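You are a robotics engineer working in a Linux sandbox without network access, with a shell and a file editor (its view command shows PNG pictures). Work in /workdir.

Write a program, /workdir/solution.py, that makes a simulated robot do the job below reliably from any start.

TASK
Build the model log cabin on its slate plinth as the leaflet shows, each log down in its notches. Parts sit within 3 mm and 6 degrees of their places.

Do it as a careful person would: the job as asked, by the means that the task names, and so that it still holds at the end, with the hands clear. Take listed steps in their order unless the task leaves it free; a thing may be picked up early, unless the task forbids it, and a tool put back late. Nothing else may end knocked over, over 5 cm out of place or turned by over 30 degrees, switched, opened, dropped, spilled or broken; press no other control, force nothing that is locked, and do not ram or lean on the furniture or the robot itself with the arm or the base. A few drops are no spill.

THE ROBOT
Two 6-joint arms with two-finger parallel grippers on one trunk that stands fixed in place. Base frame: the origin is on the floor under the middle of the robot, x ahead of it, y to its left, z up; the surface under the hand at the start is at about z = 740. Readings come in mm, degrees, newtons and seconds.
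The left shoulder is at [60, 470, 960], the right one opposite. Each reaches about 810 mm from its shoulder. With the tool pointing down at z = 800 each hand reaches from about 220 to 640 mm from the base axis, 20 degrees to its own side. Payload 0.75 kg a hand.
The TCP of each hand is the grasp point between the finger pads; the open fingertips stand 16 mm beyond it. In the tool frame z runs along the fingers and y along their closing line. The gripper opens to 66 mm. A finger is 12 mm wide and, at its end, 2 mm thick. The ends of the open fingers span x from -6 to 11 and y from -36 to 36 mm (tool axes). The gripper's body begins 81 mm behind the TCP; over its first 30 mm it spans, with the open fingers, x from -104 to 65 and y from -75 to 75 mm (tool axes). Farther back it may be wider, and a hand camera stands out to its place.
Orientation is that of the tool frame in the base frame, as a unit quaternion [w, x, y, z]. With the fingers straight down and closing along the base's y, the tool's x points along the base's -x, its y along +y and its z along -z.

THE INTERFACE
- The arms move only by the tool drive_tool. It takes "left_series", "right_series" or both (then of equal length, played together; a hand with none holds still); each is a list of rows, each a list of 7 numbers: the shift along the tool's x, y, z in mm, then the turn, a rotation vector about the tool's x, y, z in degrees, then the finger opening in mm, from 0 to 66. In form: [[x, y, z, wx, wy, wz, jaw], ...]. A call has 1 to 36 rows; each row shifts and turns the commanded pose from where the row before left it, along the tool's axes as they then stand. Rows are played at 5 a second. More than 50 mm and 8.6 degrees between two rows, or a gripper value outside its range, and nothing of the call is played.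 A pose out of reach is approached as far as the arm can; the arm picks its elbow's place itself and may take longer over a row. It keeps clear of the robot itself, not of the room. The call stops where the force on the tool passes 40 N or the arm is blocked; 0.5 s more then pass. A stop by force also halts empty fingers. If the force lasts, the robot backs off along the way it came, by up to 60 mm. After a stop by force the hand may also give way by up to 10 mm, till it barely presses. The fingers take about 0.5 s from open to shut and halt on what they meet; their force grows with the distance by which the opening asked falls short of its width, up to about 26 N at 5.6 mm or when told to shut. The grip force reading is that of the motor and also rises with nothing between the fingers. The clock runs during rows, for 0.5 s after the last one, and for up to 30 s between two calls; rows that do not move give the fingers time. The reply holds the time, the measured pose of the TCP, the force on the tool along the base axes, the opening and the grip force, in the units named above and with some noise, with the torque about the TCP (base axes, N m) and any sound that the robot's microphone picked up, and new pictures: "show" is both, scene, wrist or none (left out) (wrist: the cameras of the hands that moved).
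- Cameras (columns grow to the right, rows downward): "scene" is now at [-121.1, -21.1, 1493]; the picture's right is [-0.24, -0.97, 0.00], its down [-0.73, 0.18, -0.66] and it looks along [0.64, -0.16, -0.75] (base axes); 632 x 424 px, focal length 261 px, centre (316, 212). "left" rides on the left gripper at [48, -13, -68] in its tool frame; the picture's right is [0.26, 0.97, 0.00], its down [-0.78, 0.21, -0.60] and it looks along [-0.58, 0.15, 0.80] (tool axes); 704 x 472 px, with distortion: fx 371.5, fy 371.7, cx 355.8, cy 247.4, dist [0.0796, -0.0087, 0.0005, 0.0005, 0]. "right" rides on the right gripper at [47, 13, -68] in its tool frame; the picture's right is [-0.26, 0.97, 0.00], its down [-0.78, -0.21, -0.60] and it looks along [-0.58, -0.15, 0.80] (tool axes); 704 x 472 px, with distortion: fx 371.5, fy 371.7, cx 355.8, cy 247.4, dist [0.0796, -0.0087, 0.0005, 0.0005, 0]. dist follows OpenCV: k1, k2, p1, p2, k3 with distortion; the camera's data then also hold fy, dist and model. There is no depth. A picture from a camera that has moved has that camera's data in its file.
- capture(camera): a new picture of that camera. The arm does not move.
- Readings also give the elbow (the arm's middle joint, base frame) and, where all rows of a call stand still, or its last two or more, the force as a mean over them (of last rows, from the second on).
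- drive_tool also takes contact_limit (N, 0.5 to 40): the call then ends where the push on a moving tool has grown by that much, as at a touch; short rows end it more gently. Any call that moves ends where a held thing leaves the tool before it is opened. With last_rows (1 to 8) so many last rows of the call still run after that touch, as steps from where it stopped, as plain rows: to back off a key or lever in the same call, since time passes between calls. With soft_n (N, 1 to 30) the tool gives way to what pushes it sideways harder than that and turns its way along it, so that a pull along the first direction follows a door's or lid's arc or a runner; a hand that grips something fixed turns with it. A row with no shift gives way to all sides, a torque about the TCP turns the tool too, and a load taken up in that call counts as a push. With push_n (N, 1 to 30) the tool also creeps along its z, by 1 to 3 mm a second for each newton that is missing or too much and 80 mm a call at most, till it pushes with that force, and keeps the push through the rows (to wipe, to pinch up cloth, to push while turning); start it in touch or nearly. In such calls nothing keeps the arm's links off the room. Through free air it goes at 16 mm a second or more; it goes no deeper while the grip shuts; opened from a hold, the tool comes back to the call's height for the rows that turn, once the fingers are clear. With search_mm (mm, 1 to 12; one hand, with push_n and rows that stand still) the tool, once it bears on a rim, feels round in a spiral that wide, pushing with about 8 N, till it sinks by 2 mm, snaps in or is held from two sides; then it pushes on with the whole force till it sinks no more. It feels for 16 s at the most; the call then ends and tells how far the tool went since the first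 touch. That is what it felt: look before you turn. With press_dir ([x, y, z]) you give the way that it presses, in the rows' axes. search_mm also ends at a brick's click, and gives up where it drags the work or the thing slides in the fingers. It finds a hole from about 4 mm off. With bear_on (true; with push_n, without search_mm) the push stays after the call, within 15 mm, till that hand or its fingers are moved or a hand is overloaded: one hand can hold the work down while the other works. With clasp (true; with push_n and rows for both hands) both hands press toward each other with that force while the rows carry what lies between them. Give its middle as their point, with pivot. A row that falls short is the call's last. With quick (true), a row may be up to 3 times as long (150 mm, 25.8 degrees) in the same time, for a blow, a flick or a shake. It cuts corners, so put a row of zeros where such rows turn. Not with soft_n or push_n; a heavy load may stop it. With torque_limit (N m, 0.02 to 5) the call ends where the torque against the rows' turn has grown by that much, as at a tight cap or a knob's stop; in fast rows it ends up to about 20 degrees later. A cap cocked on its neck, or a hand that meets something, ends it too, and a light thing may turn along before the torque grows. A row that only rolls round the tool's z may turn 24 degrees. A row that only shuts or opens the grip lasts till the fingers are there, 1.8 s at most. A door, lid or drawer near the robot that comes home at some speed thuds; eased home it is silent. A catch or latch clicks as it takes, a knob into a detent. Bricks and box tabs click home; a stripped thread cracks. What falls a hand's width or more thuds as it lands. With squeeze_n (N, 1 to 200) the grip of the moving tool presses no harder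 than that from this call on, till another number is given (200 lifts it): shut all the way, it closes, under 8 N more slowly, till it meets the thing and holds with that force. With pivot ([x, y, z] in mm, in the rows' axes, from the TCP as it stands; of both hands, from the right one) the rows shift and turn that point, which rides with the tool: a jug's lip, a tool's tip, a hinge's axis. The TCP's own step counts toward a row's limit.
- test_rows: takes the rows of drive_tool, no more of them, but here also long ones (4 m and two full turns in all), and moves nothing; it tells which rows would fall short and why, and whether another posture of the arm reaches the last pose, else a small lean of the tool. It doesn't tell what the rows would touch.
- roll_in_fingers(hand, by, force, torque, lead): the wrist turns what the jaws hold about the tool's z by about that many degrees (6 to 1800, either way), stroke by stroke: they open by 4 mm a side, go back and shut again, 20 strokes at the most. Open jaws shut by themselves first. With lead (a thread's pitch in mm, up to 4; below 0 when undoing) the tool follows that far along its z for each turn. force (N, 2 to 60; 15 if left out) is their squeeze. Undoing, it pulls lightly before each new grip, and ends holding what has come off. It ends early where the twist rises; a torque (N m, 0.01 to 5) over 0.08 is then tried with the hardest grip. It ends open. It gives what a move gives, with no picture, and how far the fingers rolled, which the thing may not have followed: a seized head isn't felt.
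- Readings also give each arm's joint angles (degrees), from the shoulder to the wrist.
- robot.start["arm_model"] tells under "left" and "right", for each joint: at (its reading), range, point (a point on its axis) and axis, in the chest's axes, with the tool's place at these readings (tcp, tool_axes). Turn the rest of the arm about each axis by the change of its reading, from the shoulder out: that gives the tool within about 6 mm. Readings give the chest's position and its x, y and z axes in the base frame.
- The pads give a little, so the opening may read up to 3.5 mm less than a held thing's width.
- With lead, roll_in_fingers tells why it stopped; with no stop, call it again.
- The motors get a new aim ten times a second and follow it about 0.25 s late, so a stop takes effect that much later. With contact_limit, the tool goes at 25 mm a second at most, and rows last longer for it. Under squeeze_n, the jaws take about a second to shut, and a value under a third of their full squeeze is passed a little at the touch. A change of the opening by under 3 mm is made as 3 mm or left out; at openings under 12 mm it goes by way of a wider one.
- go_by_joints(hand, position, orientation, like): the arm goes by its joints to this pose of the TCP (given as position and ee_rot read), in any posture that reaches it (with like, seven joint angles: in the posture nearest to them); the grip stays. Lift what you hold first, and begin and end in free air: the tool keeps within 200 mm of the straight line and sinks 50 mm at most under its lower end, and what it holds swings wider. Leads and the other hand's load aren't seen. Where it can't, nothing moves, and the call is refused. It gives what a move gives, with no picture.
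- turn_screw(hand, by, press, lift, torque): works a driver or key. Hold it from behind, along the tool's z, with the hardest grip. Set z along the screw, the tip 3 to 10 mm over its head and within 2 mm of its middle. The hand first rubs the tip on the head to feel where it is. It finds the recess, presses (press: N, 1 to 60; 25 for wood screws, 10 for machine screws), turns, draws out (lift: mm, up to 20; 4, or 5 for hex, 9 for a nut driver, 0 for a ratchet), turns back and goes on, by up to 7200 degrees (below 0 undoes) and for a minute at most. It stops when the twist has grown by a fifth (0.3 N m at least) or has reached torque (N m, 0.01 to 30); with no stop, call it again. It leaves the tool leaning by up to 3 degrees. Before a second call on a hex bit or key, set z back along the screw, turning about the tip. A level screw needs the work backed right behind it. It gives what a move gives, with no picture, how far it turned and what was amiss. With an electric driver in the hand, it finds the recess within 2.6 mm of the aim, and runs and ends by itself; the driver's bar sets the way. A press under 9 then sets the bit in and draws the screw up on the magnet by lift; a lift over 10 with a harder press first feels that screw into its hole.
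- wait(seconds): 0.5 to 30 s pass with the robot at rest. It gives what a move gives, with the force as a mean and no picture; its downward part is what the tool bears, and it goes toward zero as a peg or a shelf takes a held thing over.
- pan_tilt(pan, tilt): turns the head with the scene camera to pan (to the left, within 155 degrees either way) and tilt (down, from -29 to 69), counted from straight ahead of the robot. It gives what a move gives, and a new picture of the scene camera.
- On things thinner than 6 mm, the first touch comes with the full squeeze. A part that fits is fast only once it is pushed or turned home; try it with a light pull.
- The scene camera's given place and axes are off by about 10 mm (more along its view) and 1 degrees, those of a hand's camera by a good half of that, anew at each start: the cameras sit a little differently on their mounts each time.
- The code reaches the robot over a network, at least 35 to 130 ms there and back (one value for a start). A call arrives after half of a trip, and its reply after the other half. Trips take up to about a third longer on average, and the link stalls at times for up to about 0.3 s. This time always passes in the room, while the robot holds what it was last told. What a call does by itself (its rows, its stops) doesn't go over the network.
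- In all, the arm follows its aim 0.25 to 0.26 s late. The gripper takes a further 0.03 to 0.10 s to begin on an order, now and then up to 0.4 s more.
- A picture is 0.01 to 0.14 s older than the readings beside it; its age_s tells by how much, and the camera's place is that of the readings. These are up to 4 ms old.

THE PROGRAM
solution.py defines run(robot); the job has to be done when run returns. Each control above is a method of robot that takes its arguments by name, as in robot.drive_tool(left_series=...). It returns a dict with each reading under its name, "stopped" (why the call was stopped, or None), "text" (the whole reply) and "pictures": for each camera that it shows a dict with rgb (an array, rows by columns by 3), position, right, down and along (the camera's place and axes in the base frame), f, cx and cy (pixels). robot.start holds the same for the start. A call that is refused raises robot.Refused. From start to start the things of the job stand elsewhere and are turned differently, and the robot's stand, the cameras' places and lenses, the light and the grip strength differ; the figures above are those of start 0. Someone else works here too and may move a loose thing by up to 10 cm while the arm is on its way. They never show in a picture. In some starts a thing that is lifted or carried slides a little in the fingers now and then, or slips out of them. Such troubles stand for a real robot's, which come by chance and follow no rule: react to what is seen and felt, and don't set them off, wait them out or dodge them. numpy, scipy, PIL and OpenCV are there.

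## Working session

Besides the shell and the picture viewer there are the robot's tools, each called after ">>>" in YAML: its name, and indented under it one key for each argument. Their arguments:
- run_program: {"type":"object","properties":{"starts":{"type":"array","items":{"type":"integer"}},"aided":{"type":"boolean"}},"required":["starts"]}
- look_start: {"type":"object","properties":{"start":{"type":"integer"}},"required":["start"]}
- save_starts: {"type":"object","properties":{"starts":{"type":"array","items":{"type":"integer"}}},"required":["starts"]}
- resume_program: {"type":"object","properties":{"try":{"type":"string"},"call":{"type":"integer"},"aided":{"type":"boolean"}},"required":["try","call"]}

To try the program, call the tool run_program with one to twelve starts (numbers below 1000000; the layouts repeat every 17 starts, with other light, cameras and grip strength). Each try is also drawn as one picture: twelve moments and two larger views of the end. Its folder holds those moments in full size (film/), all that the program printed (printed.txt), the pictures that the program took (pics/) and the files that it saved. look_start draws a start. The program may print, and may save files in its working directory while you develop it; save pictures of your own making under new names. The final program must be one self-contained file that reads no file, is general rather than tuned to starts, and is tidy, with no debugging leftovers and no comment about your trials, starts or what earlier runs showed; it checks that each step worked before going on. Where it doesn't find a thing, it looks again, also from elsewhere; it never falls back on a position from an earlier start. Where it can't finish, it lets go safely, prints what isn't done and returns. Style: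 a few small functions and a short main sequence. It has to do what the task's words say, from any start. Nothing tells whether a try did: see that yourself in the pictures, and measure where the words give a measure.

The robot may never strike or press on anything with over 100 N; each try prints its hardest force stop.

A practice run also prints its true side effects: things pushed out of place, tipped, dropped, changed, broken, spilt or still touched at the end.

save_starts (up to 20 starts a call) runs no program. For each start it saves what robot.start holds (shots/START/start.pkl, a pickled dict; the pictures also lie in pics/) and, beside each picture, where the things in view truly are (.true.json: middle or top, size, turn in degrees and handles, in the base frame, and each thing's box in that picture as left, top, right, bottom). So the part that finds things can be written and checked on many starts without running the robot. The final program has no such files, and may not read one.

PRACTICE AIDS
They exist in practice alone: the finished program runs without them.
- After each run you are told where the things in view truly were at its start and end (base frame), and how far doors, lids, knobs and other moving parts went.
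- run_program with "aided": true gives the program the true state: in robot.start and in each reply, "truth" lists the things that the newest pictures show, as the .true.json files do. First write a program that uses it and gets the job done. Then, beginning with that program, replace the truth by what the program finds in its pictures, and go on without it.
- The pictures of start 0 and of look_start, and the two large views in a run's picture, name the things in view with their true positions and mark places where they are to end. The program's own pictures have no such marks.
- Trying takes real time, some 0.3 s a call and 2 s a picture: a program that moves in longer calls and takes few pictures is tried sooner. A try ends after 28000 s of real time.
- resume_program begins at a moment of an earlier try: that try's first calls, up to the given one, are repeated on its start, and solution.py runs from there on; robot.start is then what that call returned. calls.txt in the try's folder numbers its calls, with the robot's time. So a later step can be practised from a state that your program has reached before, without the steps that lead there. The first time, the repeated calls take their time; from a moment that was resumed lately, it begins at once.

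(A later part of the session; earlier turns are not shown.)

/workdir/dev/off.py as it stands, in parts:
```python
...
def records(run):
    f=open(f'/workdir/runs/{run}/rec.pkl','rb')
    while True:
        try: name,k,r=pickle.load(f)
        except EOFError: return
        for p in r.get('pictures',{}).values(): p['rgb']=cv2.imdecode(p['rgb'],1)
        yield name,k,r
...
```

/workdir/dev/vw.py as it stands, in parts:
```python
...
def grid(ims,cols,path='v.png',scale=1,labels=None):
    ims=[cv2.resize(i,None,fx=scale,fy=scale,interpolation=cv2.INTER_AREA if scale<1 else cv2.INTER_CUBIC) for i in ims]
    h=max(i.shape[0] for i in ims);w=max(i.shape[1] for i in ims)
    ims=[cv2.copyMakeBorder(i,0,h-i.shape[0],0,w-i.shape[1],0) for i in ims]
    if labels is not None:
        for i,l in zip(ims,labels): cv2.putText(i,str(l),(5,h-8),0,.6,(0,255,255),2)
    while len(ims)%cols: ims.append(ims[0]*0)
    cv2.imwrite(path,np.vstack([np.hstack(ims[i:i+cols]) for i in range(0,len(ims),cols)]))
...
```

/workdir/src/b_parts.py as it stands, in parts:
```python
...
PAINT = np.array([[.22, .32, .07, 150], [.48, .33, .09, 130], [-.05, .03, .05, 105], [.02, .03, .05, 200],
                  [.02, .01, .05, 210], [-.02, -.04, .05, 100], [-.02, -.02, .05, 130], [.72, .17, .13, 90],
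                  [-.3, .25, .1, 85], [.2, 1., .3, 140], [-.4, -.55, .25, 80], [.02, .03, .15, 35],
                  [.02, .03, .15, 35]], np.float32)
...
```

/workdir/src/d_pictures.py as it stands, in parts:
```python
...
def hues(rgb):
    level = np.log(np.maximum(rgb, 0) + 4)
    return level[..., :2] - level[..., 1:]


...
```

```bash
cd /workdir/src && cat f_*.py g_*.py h_*.py i_*.py x_rec.py build.py
```

```text
# ---------------------------------------------------------------- finding things

LEVEL, FREE = np.array([1, 1, 1e-4, 1e-4, 1e-4, 1]), np.ones(6)
SEEN = .55  # the share of its outline that a thing must show


def fit_mount(view):
    """Finds how the camera sits on the hand from the fingers in its picture."""
    arm, gap = view.arm, norm(view.fingers[0].T[:3, 3] - view.fingers[1].T[:3, 3])
    both, fits, view.fingers = Shape(finger(1, gap) + finger(-1, gap)), [], []
    while len(fits) < 40 and (len(fits) < 6 or max(share for share, _ in fits) < .55):
        hand = Thing(both, pose(RANDOM.normal(0, 4 * bool(fits), 3)) @ view.tool)
        fits.append((fit([view], [hand], {hand: doubt([8, 8, 8, .15, .15, .15])}, [(12, 8, 5), (4, 2, 1)])[hand], hand.T))
    arm.mount = inv(max(fits, key=lambda f: f[0])[1]) @ view.T


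def guess(eye, ray, witnesses, kind, rest):
    """The pose on this ray from the eye in which the kind, resting that way, best suits the witnesses' colours."""
    def score(poses):
        astray = (unit(apply(poses, points[:60]) - eye) @ unit(ray)).max(1) < .9993
        return sum(canvas.votes(kind, poses) for canvas in witnesses) - 1e3 * astray
    n, points = 1200, kind.skin[0][kind.skin[2] == kind.paint]
    R = rot(RANDOM.uniform(0, 360, (n, 1)) * Z) @ rest
    floor = RANDOM.choice([TABLE, TRAY_TOP], n) - (kind.corners @ rest[2]).min() if kind.grips else TABLE
    spot = np.einsum('nij,nj->ni', R, RANDOM.choice(points, n))
    spreads = [LEVEL * [kind.size / 20, kind.size / 30, 0, 0, 0, 6] * s for s in (2, 1.5, 1, .6, .4, .25)]
    return climb(score, pose(meet(eye, ray, floor + spot[:, 2]) - spot, R), spreads + [FREE * s for s in (2, 2, 1) if kind.grips])


def settle(thing, within=2.5):
    """Makes a thing that is about level on the table or a tray lie exactly so; tells whether it is."""
    kind = thing.kind
    ups = (kind.rests[:, None] @ kind.alike[:, :3, :3])[:, :, 2].reshape(-1, 3) @ thing.T[:3, :3].T
    T = nudge(thing.T, np.r_[0, 0, 0, np.degrees(np.cross(ups[ups[:, 2].argmax()], Z))])
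    above = apply(T, kind.corners)[:, 2].min() - np.array([TABLE, TRAY_TOP]) if kind.grips else T[2, 3:] - TABLE
    T[2, 3] -= above[np.abs(above).argmin()]
    level = apart(kind, T, thing.T) < within
    thing.T = T if level else thing.T
    return level


def apart(kind, A, B):
    """How far a corner of the kind moves at most between two poses."""
    return norm(apply(A, kind.corners) - apply(B, kind.corners), axis=-1).max(-1)


def refit(thing, views, things, width=5):
    """Fits one thing to the views; returns the share of its outline that was found."""
    scene = [thing, *(t for t in things if t is not thing)]
    fit(views, scene, {thing: doubt(width * FREE)}, [(width, 4), (3, 2)], [thing])
    return fit(views, scene, {thing: doubt(3 * (LEVEL if settle(thing) else FREE))}, [(3, 1.2)], [thing])[thing]


def try_sides(thing, views, things, width=3):
    """Like refit, but also tries a log on its other sides."""
    fits = []
    for roll in thing.kind.rests if thing.kind in (LONG, SHORT) else [np.eye(3)]:
        trial = Thing(thing.kind, thing.T @ pose(R=roll))
        fits.append((refit(trial, views, [t for t in things if t is not thing], width), trial.T))
    P('  sides', thing.kind.name, *['%.3f/%.2f' % (f[0], f[1][2, 2]) for f in fits]) ##
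    share, thing.T = max(fits, key=lambda f: f[0] + .01 * f[1][2, 2] ** 4)
    return share


def overlap(thing, things):
    points = apply(thing.T, thing.kind.skin[0])
    return -min(np.percentile(t.distance(points), 3) for t in things if t is not thing)


def missing(things, kinds):
    return sum(kind.count for kind in kinds) - sum(thing.kind in kinds for thing in things)


def stands(thing):
    """The holder that an upright door or flagpole stands in."""
    return [Thing(STANDS[thing.kind], thing.T)] if thing.kind in STANDS and thing.T[2, 2] > .9 else []


def spot_things(views, things, kinds):
    """The things of these kinds that the views show besides the known ones."""
    canvases, found = [Canvas(view, things + ROOM[1:]) for view in views], []
    for paint, family in itertools.groupby(kinds, lambda kind: kind.paint):
        family, duds = list(family), []
        while missing(things + found, family) > 0 and len(duds) < 14:
            patches = [(canvas, rays, meet(canvas.eye, rays.mean(0), TABLE + 25))
                       for canvas in canvases for rays in canvas.blobs(paint)]
            patches = [p for p in patches if sum(norm(p[2] - dud) < 40 for dud in duds) < 2]
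            if not patches:
                break
            canvas, rays, place = max(patches, key=lambda p: len(p[1]) * RANDOM.uniform(.6, 1))
            witnesses = sorted(canvases, key=lambda c: -c.prospect(place) - 9 * (c is canvas))[:7 if paint == LOG else 16]
            new = explain(canvas.eye, rays[int(len(rays) * RANDOM.uniform(.3, .7))], witnesses, family, things + found)
            new += [stand for thing in new for stand in stands(thing)]
            for thing, canvas in itertools.product(new, canvases):
                canvas.add(thing)
            found += new
            duds += [] if new else [place]
    return found


def explain(eye, ray, witnesses, kinds, things):
    """A list with the thing that lies on this ray, or with none if colours and outline bear none out."""
    def gain(thing, paint=slice(None)):
        return sum(c.gain(thing)[paint].sum() for c in witnesses)
    guesses = [Thing(kind, guess(eye, ray, witnesses, kind, rest))
               for kind in kinds for rest in kind.rests[:1 if kind in (LONG, SHORT) else None]]
    guesses += [Thing(g.kind, pose(g.middle, rot(180 * Z)) @ pose(-g.middle) @ g.T) for g in guesses if g.kind in (PLINTH, ROOF)]
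    bar = .6 * max(1, *map(gain, guesses))
    shares = {g: refit(g, [c.view for c in witnesses], things + stands(g), 3 + g.kind.size / 25)
              for g in guesses if gain(g) > bar and gain(g, g.kind.paint) > 0}
    P('  explain', *['| %s %d/%d %.2f %s %s' % (g.kind.name, gain(g), gain(g, g.kind.paint), shares[g], g.T[:3, 3].round(), g.T[2, :3]) for g in shares]) ##
    sound = [g for g in shares if shares[g] > SEEN and gain(g, g.kind.paint) > 0
             and (not g.kind.grips or overlap(g, things + ROOM) < 5)]
    return sorted(sound, key=lambda g: -gain(g) * shares[g] ** 2)[:1]


def calibrate(bench, views, passes):
    """Fits the arms' errors and all things to these views together."""
    things = {t: doubt(5 * (LEVEL if settle(t, 2.5 if t.kind.grips else np.inf) else FREE)) for t in bench.things if t.kind.count}
    unknowns = things | {v: doubt(STEADY + [.4]) for v in views} | {arm: doubt(ARM_DOUBT) for arm in bench.arms}
    return fit(views, bench.things, unknowns, passes)


def take_bearings(bench):
    """Finds the plinth, and from the views of it how each arm errs."""
    for y in (-200, 200, -500, 500, -350, 0, 350):
        for first in spot_things(bench.look((430, y, TABLE), 400, side(180, 10)), [], [PLINTH]):
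            views = [view for arm in bench.arms for bearing in (180, 270, 0, 90)
                     for view in bench.look(first.middle + 50 * side(bearing, 90), 380, side(bearing), [arm])]
            seen = {view: plinth.T for view in views for plinth in spot_things([view], [], [PLINTH])}
            poses = np.array([first.T, *seen.values()])
            plinth = Thing(PLINTH, min(poses, key=lambda T: apart(PLINTH, T, poses).sum()))
            settle(plinth, np.inf)
            views = [view for view in seen if apart(PLINTH, seen[view], plinth.T) < 75]
            P('bearings', [(v.arm.name, round(apart(PLINTH, seen[v], plinth.T))) for v in seen]) ##
            if len(views) > 3 and {view.arm for view in views} == set(bench.arms):
                for view in views:
                    view.error[:6] = offset(plinth.T @ inv(seen[view]) @ view.T, view.T)
                bench.things = [plinth]
                calibrate(bench, views, [(3,), (4, 2), (2, 1)])
                return views
    raise Failed('the plinth is not to be seen')


def sweep(bench, number):
    """Views of the table on both sides of the plinth; each further sweep is wider and from other sides."""
    ys = np.clip(bench.plinth.T[1, 3] + np.linspace(-1, 1, 8 + number) * (420 + 80 * number), -800, 800)
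    rows = [(270, 0, ys), (500 + 30 * number, 180, ys[::-1])]
    return [view for x, bearing, row in rows for k, y in enumerate(row)
            for view in bench.look((x, y, TABLE), 300, side(bearing + 40 * (-1) ** (k + number), 20 + 5 * number))]


def survey(bench, views=()):
    """Finds all loose things anew, looking again until the kit adds up."""
    known = [bench.plinth, *bench.built.values(), *(arm.load for arm in bench.arms if arm.load)]
    bench.room, bench.things, views = [*ROOM, UNSEEN], list(known), list(views)
    for number in range(4):
        views += sweep(bench, number)
        for _ in range(2):
            bench.things += spot_things(views, bench.things, KINDS)
            shares = calibrate(bench, views, [(5, 3), (2, 1.2)])
            P('survey', ' | '.join('%s %.2f' % (t.kind.name, shares[t]) for t in shares)) ##
            sure = [t for t in bench.things[len(known):] if shares[t] > SEEN and missing(bench.things, [t.kind]) >= 0
                    and (t.kind.paint != LOG or shares[t] > .88 * np.median(list(shares.values())))]
            bench.things = known + sure + [stand for thing in sure for stand in stands(thing)]
            if not missing(bench.things, KINDS):
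                break
        if not missing(bench.things, KINDS):
            break
    for log in sure:
        try_sides(log, sorted(views, key=lambda view: norm(view.T[:3, 3] - log.middle))[:6], bench.things)
    bench.room = ROOM


# ---------------------------------------------------------------- choosing grips

HOPELESS = 90.  # no plan may cost more


def crowding(gaps):
    return np.maximum(3 - gaps, 0) ** 2 / 3


def back(T, distance):
    return T @ pose(-distance * Z)


def raised(T, height):
    return pose(height * Z) @ T


def access(bench, arm, tools, jaws, things):
    """What it costs to work at each tool pose with the jaws that wide, among these things."""
    q = arm.solve(np.array([tools, back(tools, 25), back(tools, 60), raised(tools, 50)]))
    cost = strain(q).max(0) + 3 * (1 + tools[..., 2, 2])
    cost[(cost > 25) | (tools[..., 2, 2] > .3)] = np.inf
    for jaw in np.unique(jaws):
        k = np.isfinite(cost) & (jaws == jaw)
        if k.any():
            cost[k] += crowding(np.min([bench.gaps(arm, p[k], jaw, things=things) for p in q[:3]], 0)).sum(-1)
    return cost


@cache
def passing(kind):
    """What it costs to take a part in each way (second and third index) out of each grip (first index)."""
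    balls = np.array([hand_balls(width) for width in kind.widths])
    centres, radii = apply(kind.tools, balls[..., :3]), balls[0, :, 3]
    gaps = np.array([between(centres, radii, holder, radii) for holder in centres[0]])
    facing = np.einsum('gi,sti->gst', kind.tools[0, :, :3, 2], kind.tools[..., :3, 2])
    return np.where(gaps > 2, 8 + kind.costs + crowding(gaps - 5) + 2 * np.maximum(facing + .6, 0) ** 2, np.inf)


def prospects(bench, part, seat):
    """For each arm and grip, what it costs to get the part to its seat: at once, and by way of the other hand."""
    kind, things = part.kind, [t for t in bench.things if t is not part]
    direct = {arm: access(bench, arm, seat @ kind.tools, kind.widths + 8, things).min(0) for arm in bench.arms}
    onward = {arm: np.inf for arm in bench.arms}
    for _ in range(3):
        onward = {bench.other(arm): (passing(kind) + np.minimum(direct[arm], onward[arm])).min((1, 2)) for arm in bench.arms}
    return direct, onward


def plan_pick(bench, parts, seat):
    """The best of these parts to pick, with the arm, the grip, the opening, the tool's pose in the part's frame, and
    the roll that the closing fingers will give a log."""
    kind, options = parts[0].kind, []
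    cants = np.arange(-16, 17, 8) if kind in (LONG, SHORT) else np.zeros(1)
    rolls = turn(cants[:, None] * X)
    tools = rolls[:, None, None] @ kind.tools
    for part in parts:
        direct, onward = prospects(bench, part, seat)
        floor = Thing(ROOM[0].kind, pose((apply(part.T, kind.corners)[:, 2].min() - TABLE) * Z))
        things = [floor, *(t for t in bench.things if t is not part)]
        for arm, more in itertools.product(bench.arms, (16, 7)):
            cost = (access(bench, arm, part.T @ tools, kind.widths + more, things) + np.minimum(direct[arm], onward[arm])
                    + kind.costs + np.abs(cants)[:, None, None] / 4 + 14 / more)
            for k in zip(*np.unravel_index(np.argsort(cost, None)[:30], cost.shape)):
                options.append((cost[k], part, arm, k[2], kind.widths[k[2]] + more, tools[k], rolls[k[0]]))
    for cost, part, arm, grip, jaw, tool, roll in sorted(options, key=lambda o: o[0]):
        if cost < HOPELESS and arm.allows([arm.solve(back(part.T @ tool, d)) for d in (60, 30, -3)]):
            P('plan', arm.name, kind.name, part.T[:3, 3], 'cost %.1f grip %d jaw %.0f' % (cost, grip, jaw), arm.solve(part.T @ tool), (part.T @ tool)[:3, 2]) ##
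            return part, arm, grip, jaw, tool, roll
    raise Failed(f'there is no way to grip the {kind.name}')


def plan_pass(bench, giver, worth):
    """The giver's posture for handing its part over, the taker's grip, and the taker's pose in the part's frame."""
    taker, kind, options = bench.other(giver), giver.load.kind, []
    costs = passing(kind)[giver.grip] + worth
    places = pose(RANDOM.uniform((300, -90, 840), (420, 90, 1000), (4000, 3)), Rotation.random(4000, RANDOM).as_matrix())
    q = giver.solve(places)
    ease = (np.maximum(strain(q), strain(giver.solve(back(places, 50)))) + (places[:, 2, 3] - TABLE) / 40
            + np.abs(q - giver.q).max(1) / 100)
    k = np.argsort(ease)[:700]
    k = k[bench.gaps(giver, q[k], 50, True).min(1) > 20]
    for twin, grip in zip(*np.unravel_index(np.argsort(costs, None)[:16], costs.shape)):
        tools = places[k] @ giver.hold @ kind.tools[twin, grip]
        p = taker.solve(np.array([tools, back(tools, 90)]))
        cost = costs[twin, grip] + ease[k] + strain(p).max(0) + np.abs(p[0] - taker.q).max(1) / 100 + np.ptp(p, axis=0).max(1) / 30
        options += [(cost[j], q[k[j]], p[:, j], grip, kind.tools[twin, grip]) for j in np.argsort(cost)[:20]]
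    things = [t for t in bench.things if t is not giver.load]
    for cost, q, p, grip, tool in sorted(options, key=lambda o: o[0]):
        if cost < HOPELESS and bench.gaps(taker, p, 50, things=things).min() > 20:
            P('pass', 'cost %.1f grip %d' % (cost, grip), q, p[0], giver.tool(q)[:3, 3]) ##
            return q, grip, tool
    raise Failed(f'there is no way to hand the {kind.name} over')


# ---------------------------------------------------------------- handling the parts

def steer(arm, goal, within, point=PAD):
    """Creeps to the goal until the given point of the tool is that near, or gives up; returns how far it is off."""
    for _ in range(6):
        off = arm.creep(goal, point)
        P('    creep', off, arm.aim - arm.q) ##
        if norm(off * [1, 1, .5, .5, .5, 1]) < within:
            break
    return off


def grasp(arm, part, grip, tool):
    """Goes in along the fingers, shuts them, and checks that they hold the part."""
    for distance, within in ((28, 3), (17, 1), (8, 2), (0, .8)):
        steer(arm, back(tool, distance), within)
    arm.set_jaw(0)
    P('  gap', arm.gap, part.kind.widths[grip]) ##
    if not -4.5 < arm.gap - part.kind.widths[grip] < 3:
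        let_go(arm, part.kind.widths[grip] + 10)
        raise Failed(f'the fingers missed the {part.kind.name}')


def let_go(arm, jaw):
    arm.load = None
    arm.set_jaw(jaw)
    for distance in (6, 16):
        arm.creep(back(arm.goal, distance))
    arm.move([arm.solve(back(arm.goal, 40))], 20)


def take_over(arm, part, grip, T):
    """Notes that the arm now holds the part, whose pose is T or one that looks the same."""
    holds = inv(arm.pose) @ T @ part.kind.alike
    arm.load, arm.grip, arm.hold = part, grip, holds[apart(part.kind, holds, inv(part.kind.tools[0, grip])).argmin()]
    part.T = arm.pose @ arm.hold


def check_hold(bench, view):
    """Sees how the part sits in the fingers now."""
    arm, part = view.arm, view.load
    share = fit([view], bench.things, {part: doubt([5, .5, 2, 1.5, 4, 1], view.tool[:3, :3])}, [(10, 6), (4, 2), (1.2,)], [part])[part]
    P('  hold %.2f' % share, offset(inv(view.tool) @ part.T, arm.hold), 'vs nominal', offset(inv(view.tool) @ part.T, inv(part.kind.tools[0, arm.grip])), 'call', Rec.n) ##
    arm.hold = inv(view.tool) @ part.T


def pick(bench, parts, seat):
    """Picks one of these parts up; returns the arm that holds it."""
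    for _ in range(4):
        part, arm, grip, arm.jaw, tool, roll = plan_pick(bench, parts, seat)
        bench.travel(arm, arm.solve(back(part.T @ tool, 60)))
        before = part.T
        if try_sides(part, [bench.snap(arm)], bench.things, 8) < SEEN:
            break
        P('  seen', offset(part.T, before), 'call', Rec.n) ##
        if apart(part.kind, part.T, before) < 6:
            grasp(arm, part, grip, part.T @ tool)
            take_over(arm, part, grip, part.T @ roll)
            for height in (4, 6, 6, 8):
                arm.creep(raised(arm.goal, height))
            arm.move([arm.solve(raised(arm.goal, 30))], 20)
            check_hold(bench, bench.snap(arm))
            return arm
    raise Failed(f'the {part.kind.name} is not where it was')


def hand_over(bench, giver, worth):
    """Passes the part to the other hand; returns that arm."""
    taker, part = bench.other(giver), giver.load
    posture, grip, tool = plan_pass(bench, giver, worth)
    bench.travel(giver, posture)
    check_hold(bench, bench.snap(giver))
    taker.jaw = part.kind.widths[grip] + 20
    bench.travel(taker, taker.solve(back(part.T @ tool, 90)))
    taker.move([taker.solve(back(part.T @ tool, 55))])
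    seen = Thing(part.kind, part.T)
    share = fit([bench.snap(taker)], [seen], {seen: doubt([5, 5, 5, 2, 2, 2])}, [(16, 10), (6, 4), (2, 1.2)])[seen]
    P('  taker sees %.2f' % share, offset(seen.T, part.T), 'call', Rec.n) ##
    if share < .3:
        raise Failed(f'the {taker.name} hand does not see the {part.kind.name} in the other')
    grasp(taker, part, grip, seen.T @ tool)
    take_over(taker, part, grip, seen.T)
    giver.goal = giver.pose
    let_go(giver, giver.gap + 20)
    bench.travel(giver, giver.home)
    check_hold(bench, bench.snap(taker))
    return taker


def sighted(bench, view):
    """The shift that takes the cabin from where it is reckoned to where this view shows it."""
    reckoned, cabin = view.T, [bench.plinth, *bench.built.values()]
    shares = fit([view], bench.things, {view: doubt([1.5, 1.5, 1, .3, .3, .4, .2])}, [(6, 4), (3, 2), (1.2,)], cabin)
    P('  cabin', ['%.2f' % shares[t] for t in cabin], view.error) ##
    return reckoned @ inv(view.T)


def place(bench, arm, seat):
    """Sets the held part into its seat and lets go."""
    part, kind = arm.load, arm.load.kind
    jaw, things = kind.widths[arm.grip] + 8, [t for t in bench.things if t is not part]
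    seat = seat @ kind.alike[access(bench, arm, seat @ kind.alike @ inv(arm.hold), jaw, things).argmin()]
    bench.travel(arm, arm.solve(raised(seat, kind.entry + 40) @ inv(arm.hold)))
    target = seat
    for height in (16, 5):
        steer(arm, raised(target, kind.entry + height) @ inv(arm.hold), 1.5, arm.hold[:3, 3])
        view = bench.snap(arm)
        target = sighted(bench, view) @ seat
        check_hold(bench, view)
        P('  target', offset(target, seat)) ##
    for height in np.linspace(kind.entry + 1, 0, 4):
        off = steer(arm, raised(target, height) @ inv(arm.hold), .5, arm.hold[:3, 3])
        if off[2] > 2:
            break
    check_hold(bench, bench.snap(arm))
    let_go(arm, jaw)
    return seat


def inspect(bench, arm, part, seat):
    views = [bench.snap(arm)]
    for s in (1, -1):
        views += bench.look(part.middle, 200, Z + s * seat[:3, 1] + .3 * seat[:3, 0], [arm])
    unknowns = {part: doubt(3 * FREE)} | {view: doubt([1, 1, 1, .3, .3, .3, .2]) for view in views}
    shares = fit(views, bench.things, unknowns, [(6, 4), (3, 2), (1.2,)], [bench.plinth, part, *bench.built.values()])
    P('INSPECT', part.kind.name, '%.2f %.2f' % (shares[part], shares[bench.plinth]), offset(inv(bench.plinth.T) @ part.T, inv(bench.plinth.T) @ seat), 'apart %.1f' % apart(part.kind, part.T, seat), 'call', Rec.n) ##
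    return apart(part.kind, part.T, seat) < 3


# ---------------------------------------------------------------- the job

def get_ready(bench):
    """Brings both arms home and finds how their cameras sit and tint."""
    for arm in bench.arms[::-1]:
        arm.jaw = 30.
        arm.move([arm.home])
        arm.resync()
        fit_mount(bench.snap(arm))


def build(bench, step):
    kind, seat = STEPS[step][0], bench.plinth.T @ STEPS[step][1]
    P('STEP', step, kind.name, 'call', Rec.n, 'time', Rec.last['time'], 'cpu %.0f' % time.process_time()) ##
    arm = pick(bench, [t for t in bench.all(kind) if t not in bench.built.values()], seat)
    part = arm.load
    direct, onward = prospects(bench, part, seat)
    while direct[arm][arm.grip] > onward[arm][arm.grip]:
        taker = bench.other(arm)
        arm = hand_over(bench, arm, np.minimum(direct[taker], onward[taker]))
    seat = place(bench, arm, seat)
    inspect(bench, arm, part, seat)
    bench.built[step] = part
    bench.travel(arm, arm.home)


def run(robot):
    robot = Rec(robot) ##
    bench = Bench(robot)
    get_ready(bench)
    survey(bench, take_bearings(bench))
    for step in range(len(STEPS)):
        checkpoint(bench) ##
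        build(bench, step)


import pickle, time, os, traceback
cv2.setNumThreads(1)
np.set_printoptions(suppress=True, linewidth=200, precision=2)
_OUT = None
def P(*a):
    global _OUT
    _OUT = _OUT or open('out.txt', 'w')
    print(*a, file=_OUT, flush=True)
class Rec:
    n = 0
    def __init__(s, robot):
        s.r = robot; s.start = robot.start; s.Refused = robot.Refused; s.f = open('rec.pkl', 'wb'); s.put('start', {}, s.start)
    def put(s, name, k, r):
        r = dict(r); r['pictures'] = {c: dict(p, rgb=cv2.imencode('.png', p['rgb'])[1]) for c, p in r.get('pictures', {}).items()}
        pickle.dump((name, k, r), s.f); s.f.flush()
    def __getattr__(s, name):
        def call(**k):
            r = getattr(s.r, name)(**k); Rec.n += 1; Rec.last = r; s.put(name, k, r); return r
        return call
NAMED = {k.name: k for k in KINDS + list(STANDS.values())}
class Pk(pickle.Pickler):
    def persistent_id(s, o):
        if isinstance(o, Kind): return o.name
        if isinstance(o, Rec): return 'robot'
        if o is ROOM: return 'room'
        if isinstance(o, type) and o.__name__ in ('Bench', 'Arm', 'Thing', 'View'): return o.__name__
def checkpoint(bench):
    Pk(open('bench_%d.pkl' % Rec.n, 'wb')).dump(bench)
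def restore(path, robot):
    u = type('U', (pickle.Unpickler,), dict(persistent_load=lambda s, k: (NAMED | dict(robot=robot, room=ROOM, Bench=Bench, Arm=Arm, Thing=Thing, View=View))[k]))
    return u(open(path, 'rb')).load()
"""build.py [final | extra files...]: concatenates the sources; lines ending in ## are dev-only."""
import sys,glob,os
os.chdir(os.path.dirname(os.path.abspath(__file__)))
s=''.join(open(f).read() for f in sorted(glob.glob('[a-w]_*.py')))
if sys.argv[1:]==['final']:
    s=''.join(l for l in s.splitlines(True) if not l.rstrip().endswith('##'))
else:
    s+=''.join(open(f).read() for f in ['x_rec.py']+sys.argv[1:])
compile(s,'solution.py','exec');open('../solution.py','w').write(s);print(s.count('\n'),'lines')
```

```bash
cd /workdir/dev && cat off.py vw.py t14.py t15.py t16.py t19.py; cat /tmp/a.py
```

```text
import sys,pickle,json,types,time;sys.path.insert(0,'/workdir')
import solution as S
from solution import *
from vw import grid
S.P=print
def records(run):
    f=open(f'/workdir/runs/{run}/rec.pkl','rb')
    while True:
        try: name,k,r=pickle.load(f)
        except EOFError: return
        for p in r.get('pictures',{}).values(): p['rgb']=cv2.imdecode(p['rgb'],1)
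        yield name,k,r
def truth(n):
    return [({'cabin plinth':PLINTH,'long log':LONG,'short log':SHORT,'gable':GABLE}[x['name']],np.array(x['centre']),x['yaw']) for x in json.load(open(f'/workdir/shots/{n%17}/pics/000_scene.true.json'))['things']]
def draw(v,things,k=1):
    im=cv2.resize(np.clip(v.rgb[:,:,::-1]*1.15,0,255).astype(np.uint8),None,fx=k,fy=k,interpolation=cv2.INTER_CUBIC);sc=v.scene(things)
    for t in sc:
        p,o,a,b=v.outline(t,sc)
        for uv,m,m2 in zip(v.pixels(p),a,b): cv2.circle(im,tuple(np.round(((uv+.5)*k-.5)*8).astype(int).tolist()),6,(0,255,0) if m!=m2 else (255,128,0),-1,cv2.LINE_AA,3)
    return im
def pics(run):
    return {i:r['pictures'][k['camera']] for i,(n,k,r) in enumerate(records(run)) if n=='capture'}
import pickle,cv2,numpy as np,sys
def grid(ims,cols,path='v.png',scale=1,labels=None):
    ims=[cv2.resize(i,None,fx=scale,fy=scale,interpolation=cv2.INTER_AREA if scale<1 else cv2.INTER_CUBIC) for i in ims]
    h=max(i.shape[0] for i in ims);w=max(i.shape[1] for i in ims)
    ims=[cv2.copyMakeBorder(i,0,h-i.shape[0],0,w-i.shape[1],0) for i in ims]
    if labels is not None:
        for i,l in zip(ims,labels): cv2.putText(i,str(l),(5,h-8),0,.6,(0,255,255),2)
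    while len(ims)%cols: ims.append(ims[0]*0)
    cv2.imwrite(path,np.vstack([np.hstack(ims[i:i+cols]) for i in range(0,len(ims),cols)]))
if __name__=='__main__':
    L=pickle.load(open(sys.argv[1],'rb'));idx=eval(sys.argv[2])
    grid([L[i][2]['pictures'][L[i][0]]['rgb'][:,:,::-1].copy() for i in idx],int(sys.argv[3]),scale=float(sys.argv[4]),labels=idx)
from t16 import *
def survey(run,show=None):
    t0=time.time();b,views=calibrated(run);pl=b.things[0]
    b.things+=spot_things(views,b.things,KINDS)
    f=calibrate(b,views,[(6,4),(3,2)])
    b.things=[t for t in b.things if t.kind.paint!=LOG or f[t]>.9*f[pl]]
    b.things+=spot_things(views,b.things,KINDS)
    f=calibrate(b,views,[(2,1.2)]);print(time.time()-t0)
    E=np.array([v.error for v in views]);print('view err',E.std(0),np.abs(E).max(0),E[:,6].mean())
    print(' | '.join('%s %.2f z%.1f %s'%(t.kind.name,f[t],t.T[2,3],'' if abs(t.T[2,2])>.9999 else t.T[2,:3]) for t in b.things))
    print('MISSING',[(k.name,k.count-len(b.all(k))) for k in KINDS if len(b.all(k))<k.count])
    tr=truth(int(run.split('start')[1]))
    E=np.array([min([t.middle-c for t in b.all(k)],key=norm) for k,c,y in tr if k is not PLINTH]);print('vs truth',E.mean(0),np.abs(E-E.mean(0)).max(0))
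    if show: grid([draw(views[i],b.things) for i in show],3,scale=.85)
    return b,views
if __name__=='__main__':

    survey(sys.argv[1],eval(sys.argv[2]) if sys.argv[2:] else None)
from off import *
def load(run):
    recs=list(records(run));b=Bench(types.SimpleNamespace(start=recs[0][2]));A={a.name:a for a in b.arms};views=[];n=0
    for a in b.arms: a.balance=wood_balance([r['pictures'][a.name] for _,_,r in recs if a.name in r['pictures']][:3])
    for name,k,r in recs:
        if name=='drive_tool': [a.read(r) for a in b.arms]
        if name=='capture':
            a=A[k['camera']];v=View(r['pictures'][a.name],a,b.other(a));n+=1
            if n in(2,4): fit_mount(v)
            if n>4: views.append(v)
    return b,views
if __name__=='__main__':
    b,views=load(sys.argv[1])
    v=views[0]
    spot_things(b,views[:1],[PLINTH])
    ims=[draw(v,b.things)]
    for p in (SLATE,LOG,WHITE):
        ims.append(cv2.cvtColor(cv2.resize(((v.likeness>>p&1)*255).astype(np.uint8),v.size),cv2.COLOR_GRAY2BGR))
    c=Canvas(v,ROOM[1:]);ims.append(cv2.cvtColor(cv2.resize(np.clip(c.depth/2,0,255).astype(np.uint8),v.size),cv2.COLOR_GRAY2BGR))
    grid(ims,3,scale=.8)
from t15 import *
def take_bearings(bench, view):
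    for seen in spot_things([view], [], [PLINTH]):
        if not bench.things:
            bench.things.append(Thing(PLINTH, seen.T))
            settle(bench.plinth, np.inf)
        e = offset(bench.plinth.T @ inv(seen.T) @ view.T, view.T)
        if norm(e[3:])<15: view.error[:6]=e;return True
def calibrated(run):
    b,views=load(run)
    good=[v for v in views[:4]+views[10:13] if take_bearings(b,v)]
    calibrate(b,good,[(3,),(4,2),(2,1)])
    return b,views
if __name__=='__main__':
    b,views=calibrated(sys.argv[1])
    grid([draw(v,b.things) for v in views],5,scale=.55,labels=range(17))
from t14 import *
import cProfile,pstats
b,views=survey('009_start8');b.room=ROOM
for a in b.arms: a.q=a.aim=a.home
Arm.allows=lambda s,p:True
for step,(kind,seat) in enumerate(STEPS):
    t=time.time();seat=b.plinth.T@seat
    part,arm,grip,jaw,tool,roll=plan_pick(b,[t for t in b.all(kind) if t not in b.built.values()],seat)
    arm.q=arm.solve(part.T@tool);take_over(arm,part,grip,part.T@roll)
    d,o=prospects(b,part,seat)
    if d[arm][grip]>o[arm][grip]: k=b.other(arm);plan_pass(b,arm,np.minimum(d[k],o[k]))
    arm.load=None;part.T=seat;b.built[step]=part;arm.q=arm.home;print('   t %.1f'%(time.time()-t))
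from off import *
R=list(records('010_start8'));st=R[0][2]
for h in('right','left'):
    ps=[r['pictures'][h] for n,k,r in R if h in r['pictures']]
    for p in ps[:9]: g=wood_balance([p]);print(h,g,(100*np.log(g[[0,2]]/g[1])).round(1))
    g=wood_balance(ps[:9]);print('all',g,(100*np.log(g[[0,2]]/g[1])).round(1))
ps=[r['pictures']['right'] for n,k,r in R if 'right' in r['pictures']]
grid([p['rgb'][:,:,::-1].copy() for p in ps[:20]],5,scale=.55,labels=range(20))
```

```bash
cd /workdir/dev && (echo "import sys;sys.path.insert(0,'/workdir/dev')"; cat /tmp/a.py) > /tmp/a2.py && python /tmp/a2.py
```

```text
right [0.9  0.92 0.9 ] [-1.9 -1.8]
right [0.95 0.98 0.97] [-2.8 -1. ]
right [0.75 0.81 0.85] [-7.4  4.8]
right [0.89 0.96 1.01] [-8.   5.1]
right [0.92 0.99 1.04] [-8.  5.]
right [0.87 0.94 0.99] [-8.7  4.3]
right [0.87 0.94 1.  ] [-8.   5.2]
right [0.8  0.87 0.92] [-8.3  5.8]
right [0.98 1.   0.98] [-2.1 -2. ]
all [0.86 0.93 0.98] [-8.2  5. ]
left [0.86 0.89 0.91] [-3.9  2.3]
left [0.77 0.79 0.8 ] [-3.5  1.4]
left [0.96 1.01 1.02] [-5.1  1.5]
left [1.02 1.08 1.11] [-6.1  2.6]
left [1.15 1.22 1.24] [-5.9  1.8]
left [0.95 0.97 0.95] [-2.3 -1.9]
left [1.05 1.03 0.97] [ 2.  -5.6]
left [0.71 0.73 0.74] [-3.4  1.6]
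left [0.77 0.8  0.81] [-3.7  1.1]
all [0.86 0.89 0.91] [-4.3  1.7]
```

View /workdir/dev/v.png

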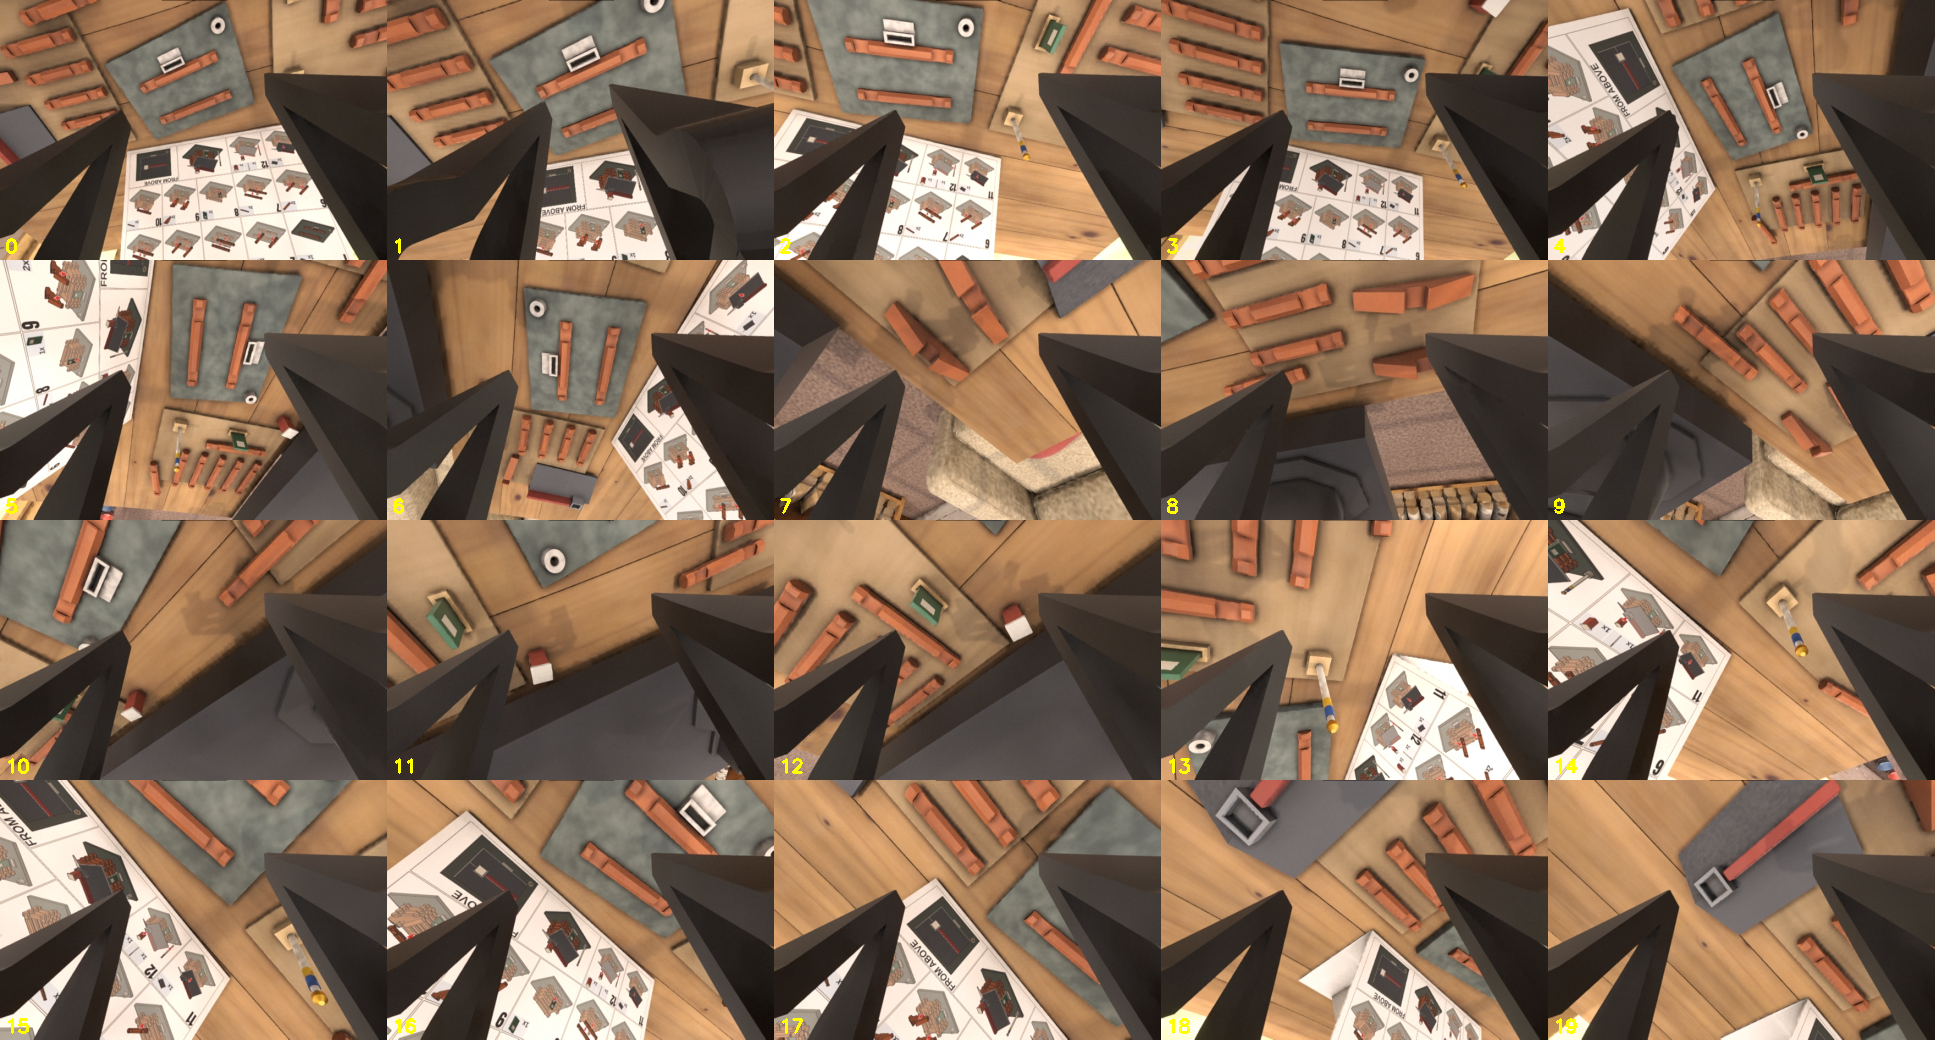

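```bash
cd /workdir/dev && cat > /tmp/b.py <<'E'
import sys;sys.path.insert(0,'/workdir/dev')
from off import *
ims=[]
for run in ['010_start8','009_start3','009_start6','009_start10','009_start11','009_start13']:
  R=[r for i,r in zip(range(150),records(run))]
  for h in('right','left'):
    ps=[r['pictures'][h] for n,k,r in R if h in r['pictures']][:14]
    rgb=np.vstack([cv2.blur(p['rgb'].astype(np.float32),(5,5))[::3,::3] for p in ps]).reshape(-1,3)
    rgb=rgb[(rgb[:,0]>70)&(rgb.max(1)<245)]
    hu=hues(rgb)
    H=np.histogram2d(hu[:,1],hu[:,0],bins=[np.arange(-.3,.7,.005),np.arange(-.3,.8,.005)])[0]
    im=cv2.applyColorMap((255*(H/H.max())**.3).astype(np.uint8),cv2.COLORMAP_JET)
    for p in PAINT[:7]: cv2.circle(im,(int((p[0]+.3)/.005),int((p[1]+.3)/.005)),1,(255,255,255),-1)
    ims.append(im)
    G=cv2.GaussianBlur(H,(0,0),1.5);pk=np.argwhere((G==cv2.dilate(G,np.ones((7,7))))&(G>G.max()*.02))
    print(run,h,[(round(j*.005-.3,3),round(i*.005-.3,3),round(G[i,j]/G.max(),2)) for i,j in pk.tolist()])
grid(ims,4,scale=2)
E
python /tmp/b.py | sed 's/np.float64//g'
```

```text
010_start8 right [(0.075, 0.015, (0.61)), (0.085, 0.07, (0.33)), (0.01, 0.09, (1.0)), (0.155, 0.13, (0.12)), (0.225, 0.145, (0.19)), (0.225, 0.185, (0.05)), (0.145, 0.205, (0.07)), (0.17, 0.25, (0.07)), (0.225, 0.3, (0.75)), (0.52, 0.36, (0.1)), (0.295, 0.37, (0.76))]
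010_start8 left [(0.04, -0.02, (0.52)), (0.09, -0.02, (0.03)), (0.115, 0.02, (0.02)), (0.05, 0.03, (0.24)), (-0.02, 0.055, (0.3)), (0.09, 0.085, (0.14)), (0.165, 0.09, (0.24)), (0.125, 0.2, (0.05)), (0.19, 0.265, (0.62)), (0.485, 0.325, (0.11)), (0.255, 0.335, (1.0))]
009_start3 right [(-0.01, -0.04, (0.47)), (0.01, 0.015, (0.94)), (-0.06, 0.04, (1.0)), (0.055, 0.07, (0.24)), (0.14, 0.09, (0.19)), (0.105, 0.095, (0.11)), (0.07, 0.155, (0.1)), (0.085, 0.175, (0.11)), (0.64, 0.205, (0.02)), (0.15, 0.24, (0.61)), (0.445, 0.305, (0.12)), (0.215, 0.315, (0.86))]
009_start3 left [(0.0, -0.04, (0.19)), (0.08, -0.005, (0.05)), (0.01, 0.01, (0.31)), (0.075, 0.03, (0.03)), (-0.06, 0.035, (0.2)), (0.12, 0.06, (0.19)), (0.055, 0.065, (0.1)), (0.145, 0.085, (0.22)), (0.09, 0.175, (0.04)), (0.15, 0.235, (0.74)), (0.215, 0.305, (1.0)), (0.445, 0.31, (0.08))]
009_start6 right [(-0.04, 0.0, (0.51)), (-0.025, 0.025, (0.41)), (-0.09, 0.08, (0.87)), (0.035, 0.115, (0.09)), (0.11, 0.13, (0.1)), (0.14, 0.155, (0.07)), (0.03, 0.18, (0.03)), (0.065, 0.225, (0.03)), (0.125, 0.285, (0.67)), (0.415, 0.365, (0.12)), (0.195, 0.37, (1.0))]
009_start6 left [(0.055, 0.07, (0.22)), (0.12, 0.09, (0.05)), (-0.02, 0.13, (0.31)), (0.065, 0.13, (0.15)), (0.1, 0.165, (0.15)), (0.18, 0.18, (0.22)), (0.125, 0.235, (0.04)), (0.13, 0.27, (0.06)), (0.09, 0.285, (0.03)), (0.19, 0.33, (1.0)), (0.47, 0.405, (0.12)), (0.265, 0.41, (0.72))]
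009_start10 right [(0.055, 0.04, (0.16)), (0.05, 0.085, (0.23)), (0.01, 0.125, (0.6)), (0.115, 0.145, (0.06)), (0.21, 0.165, (0.2)), (0.135, 0.235, (0.03)), (0.215, 0.33, (0.62)), (0.495, 0.385, (0.08)), (0.28, 0.405, (1.0))]
009_start10 left [(0.095, -0.01, (0.04)), (0.115, 0.025, (0.02)), (0.025, 0.03, (0.21)), (-0.015, 0.07, (0.16)), (0.09, 0.095, (0.07)), (0.17, 0.1, (0.25)), (-0.01, 0.14, (0.02)), (0.13, 0.21, (0.02)), (0.195, 0.28, (0.48)), (0.48, 0.335, (0.06)), (0.255, 0.35, (1.0))]
009_start11 right [(0.045, -0.01, (0.39)), (0.07, 0.015, (0.26)), (-0.005, 0.07, (1.0)), (0.095, 0.075, (0.16)), (0.11, 0.1, (0.19)), (0.16, 0.125, (0.09)), (0.205, 0.125, (0.12)), (0.13, 0.185, (0.04)), (0.225, 0.27, (0.54)), (0.505, 0.345, (0.13)), (0.275, 0.355, (0.67))]
009_start11 left [(0.065, 0.035, (0.2)), (0.135, 0.065, (0.06)), (0.075, 0.07, (0.19)), (-0.005, 0.095, (0.42)), (0.09, 0.105, (0.1)), (0.11, 0.13, (0.13)), (0.2, 0.155, (0.34)), (0.26, 0.205, (0.02)), (0.14, 0.235, (0.04)), (0.22, 0.295, (0.66)), (0.2, 0.3, (0.7)), (0.5, 0.365, (0.17)), (0.275, 0.385, (1.0))]
009_start13 right [(-0.055, -0.105, (0.33)), (-0.01, -0.025, (0.94)), (-0.105, -0.02, (1.0)), (0.025, 0.015, (0.13)), (0.1, 0.025, (0.07)), (0.115, 0.06, (0.04)), (0.035, 0.09, (0.04)), (0.055, 0.125, (0.06)), (0.12, 0.18, (0.55)), (0.185, 0.25, (0.73)), (0.415, 0.25, (0.11))]
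009_start13 left [(-0.03, -0.08, (0.24)), (0.04, -0.05, (0.03)), (-0.005, -0.02, (0.22)), (-0.095, -0.015, (0.25)), (0.025, 0.02, (0.14)), (0.095, 0.02, (0.14)), (0.065, 0.13, (0.04)), (0.125, 0.185, (0.6)), (0.19, 0.25, (1.0)), (0.4, 0.255, (0.08))]
```

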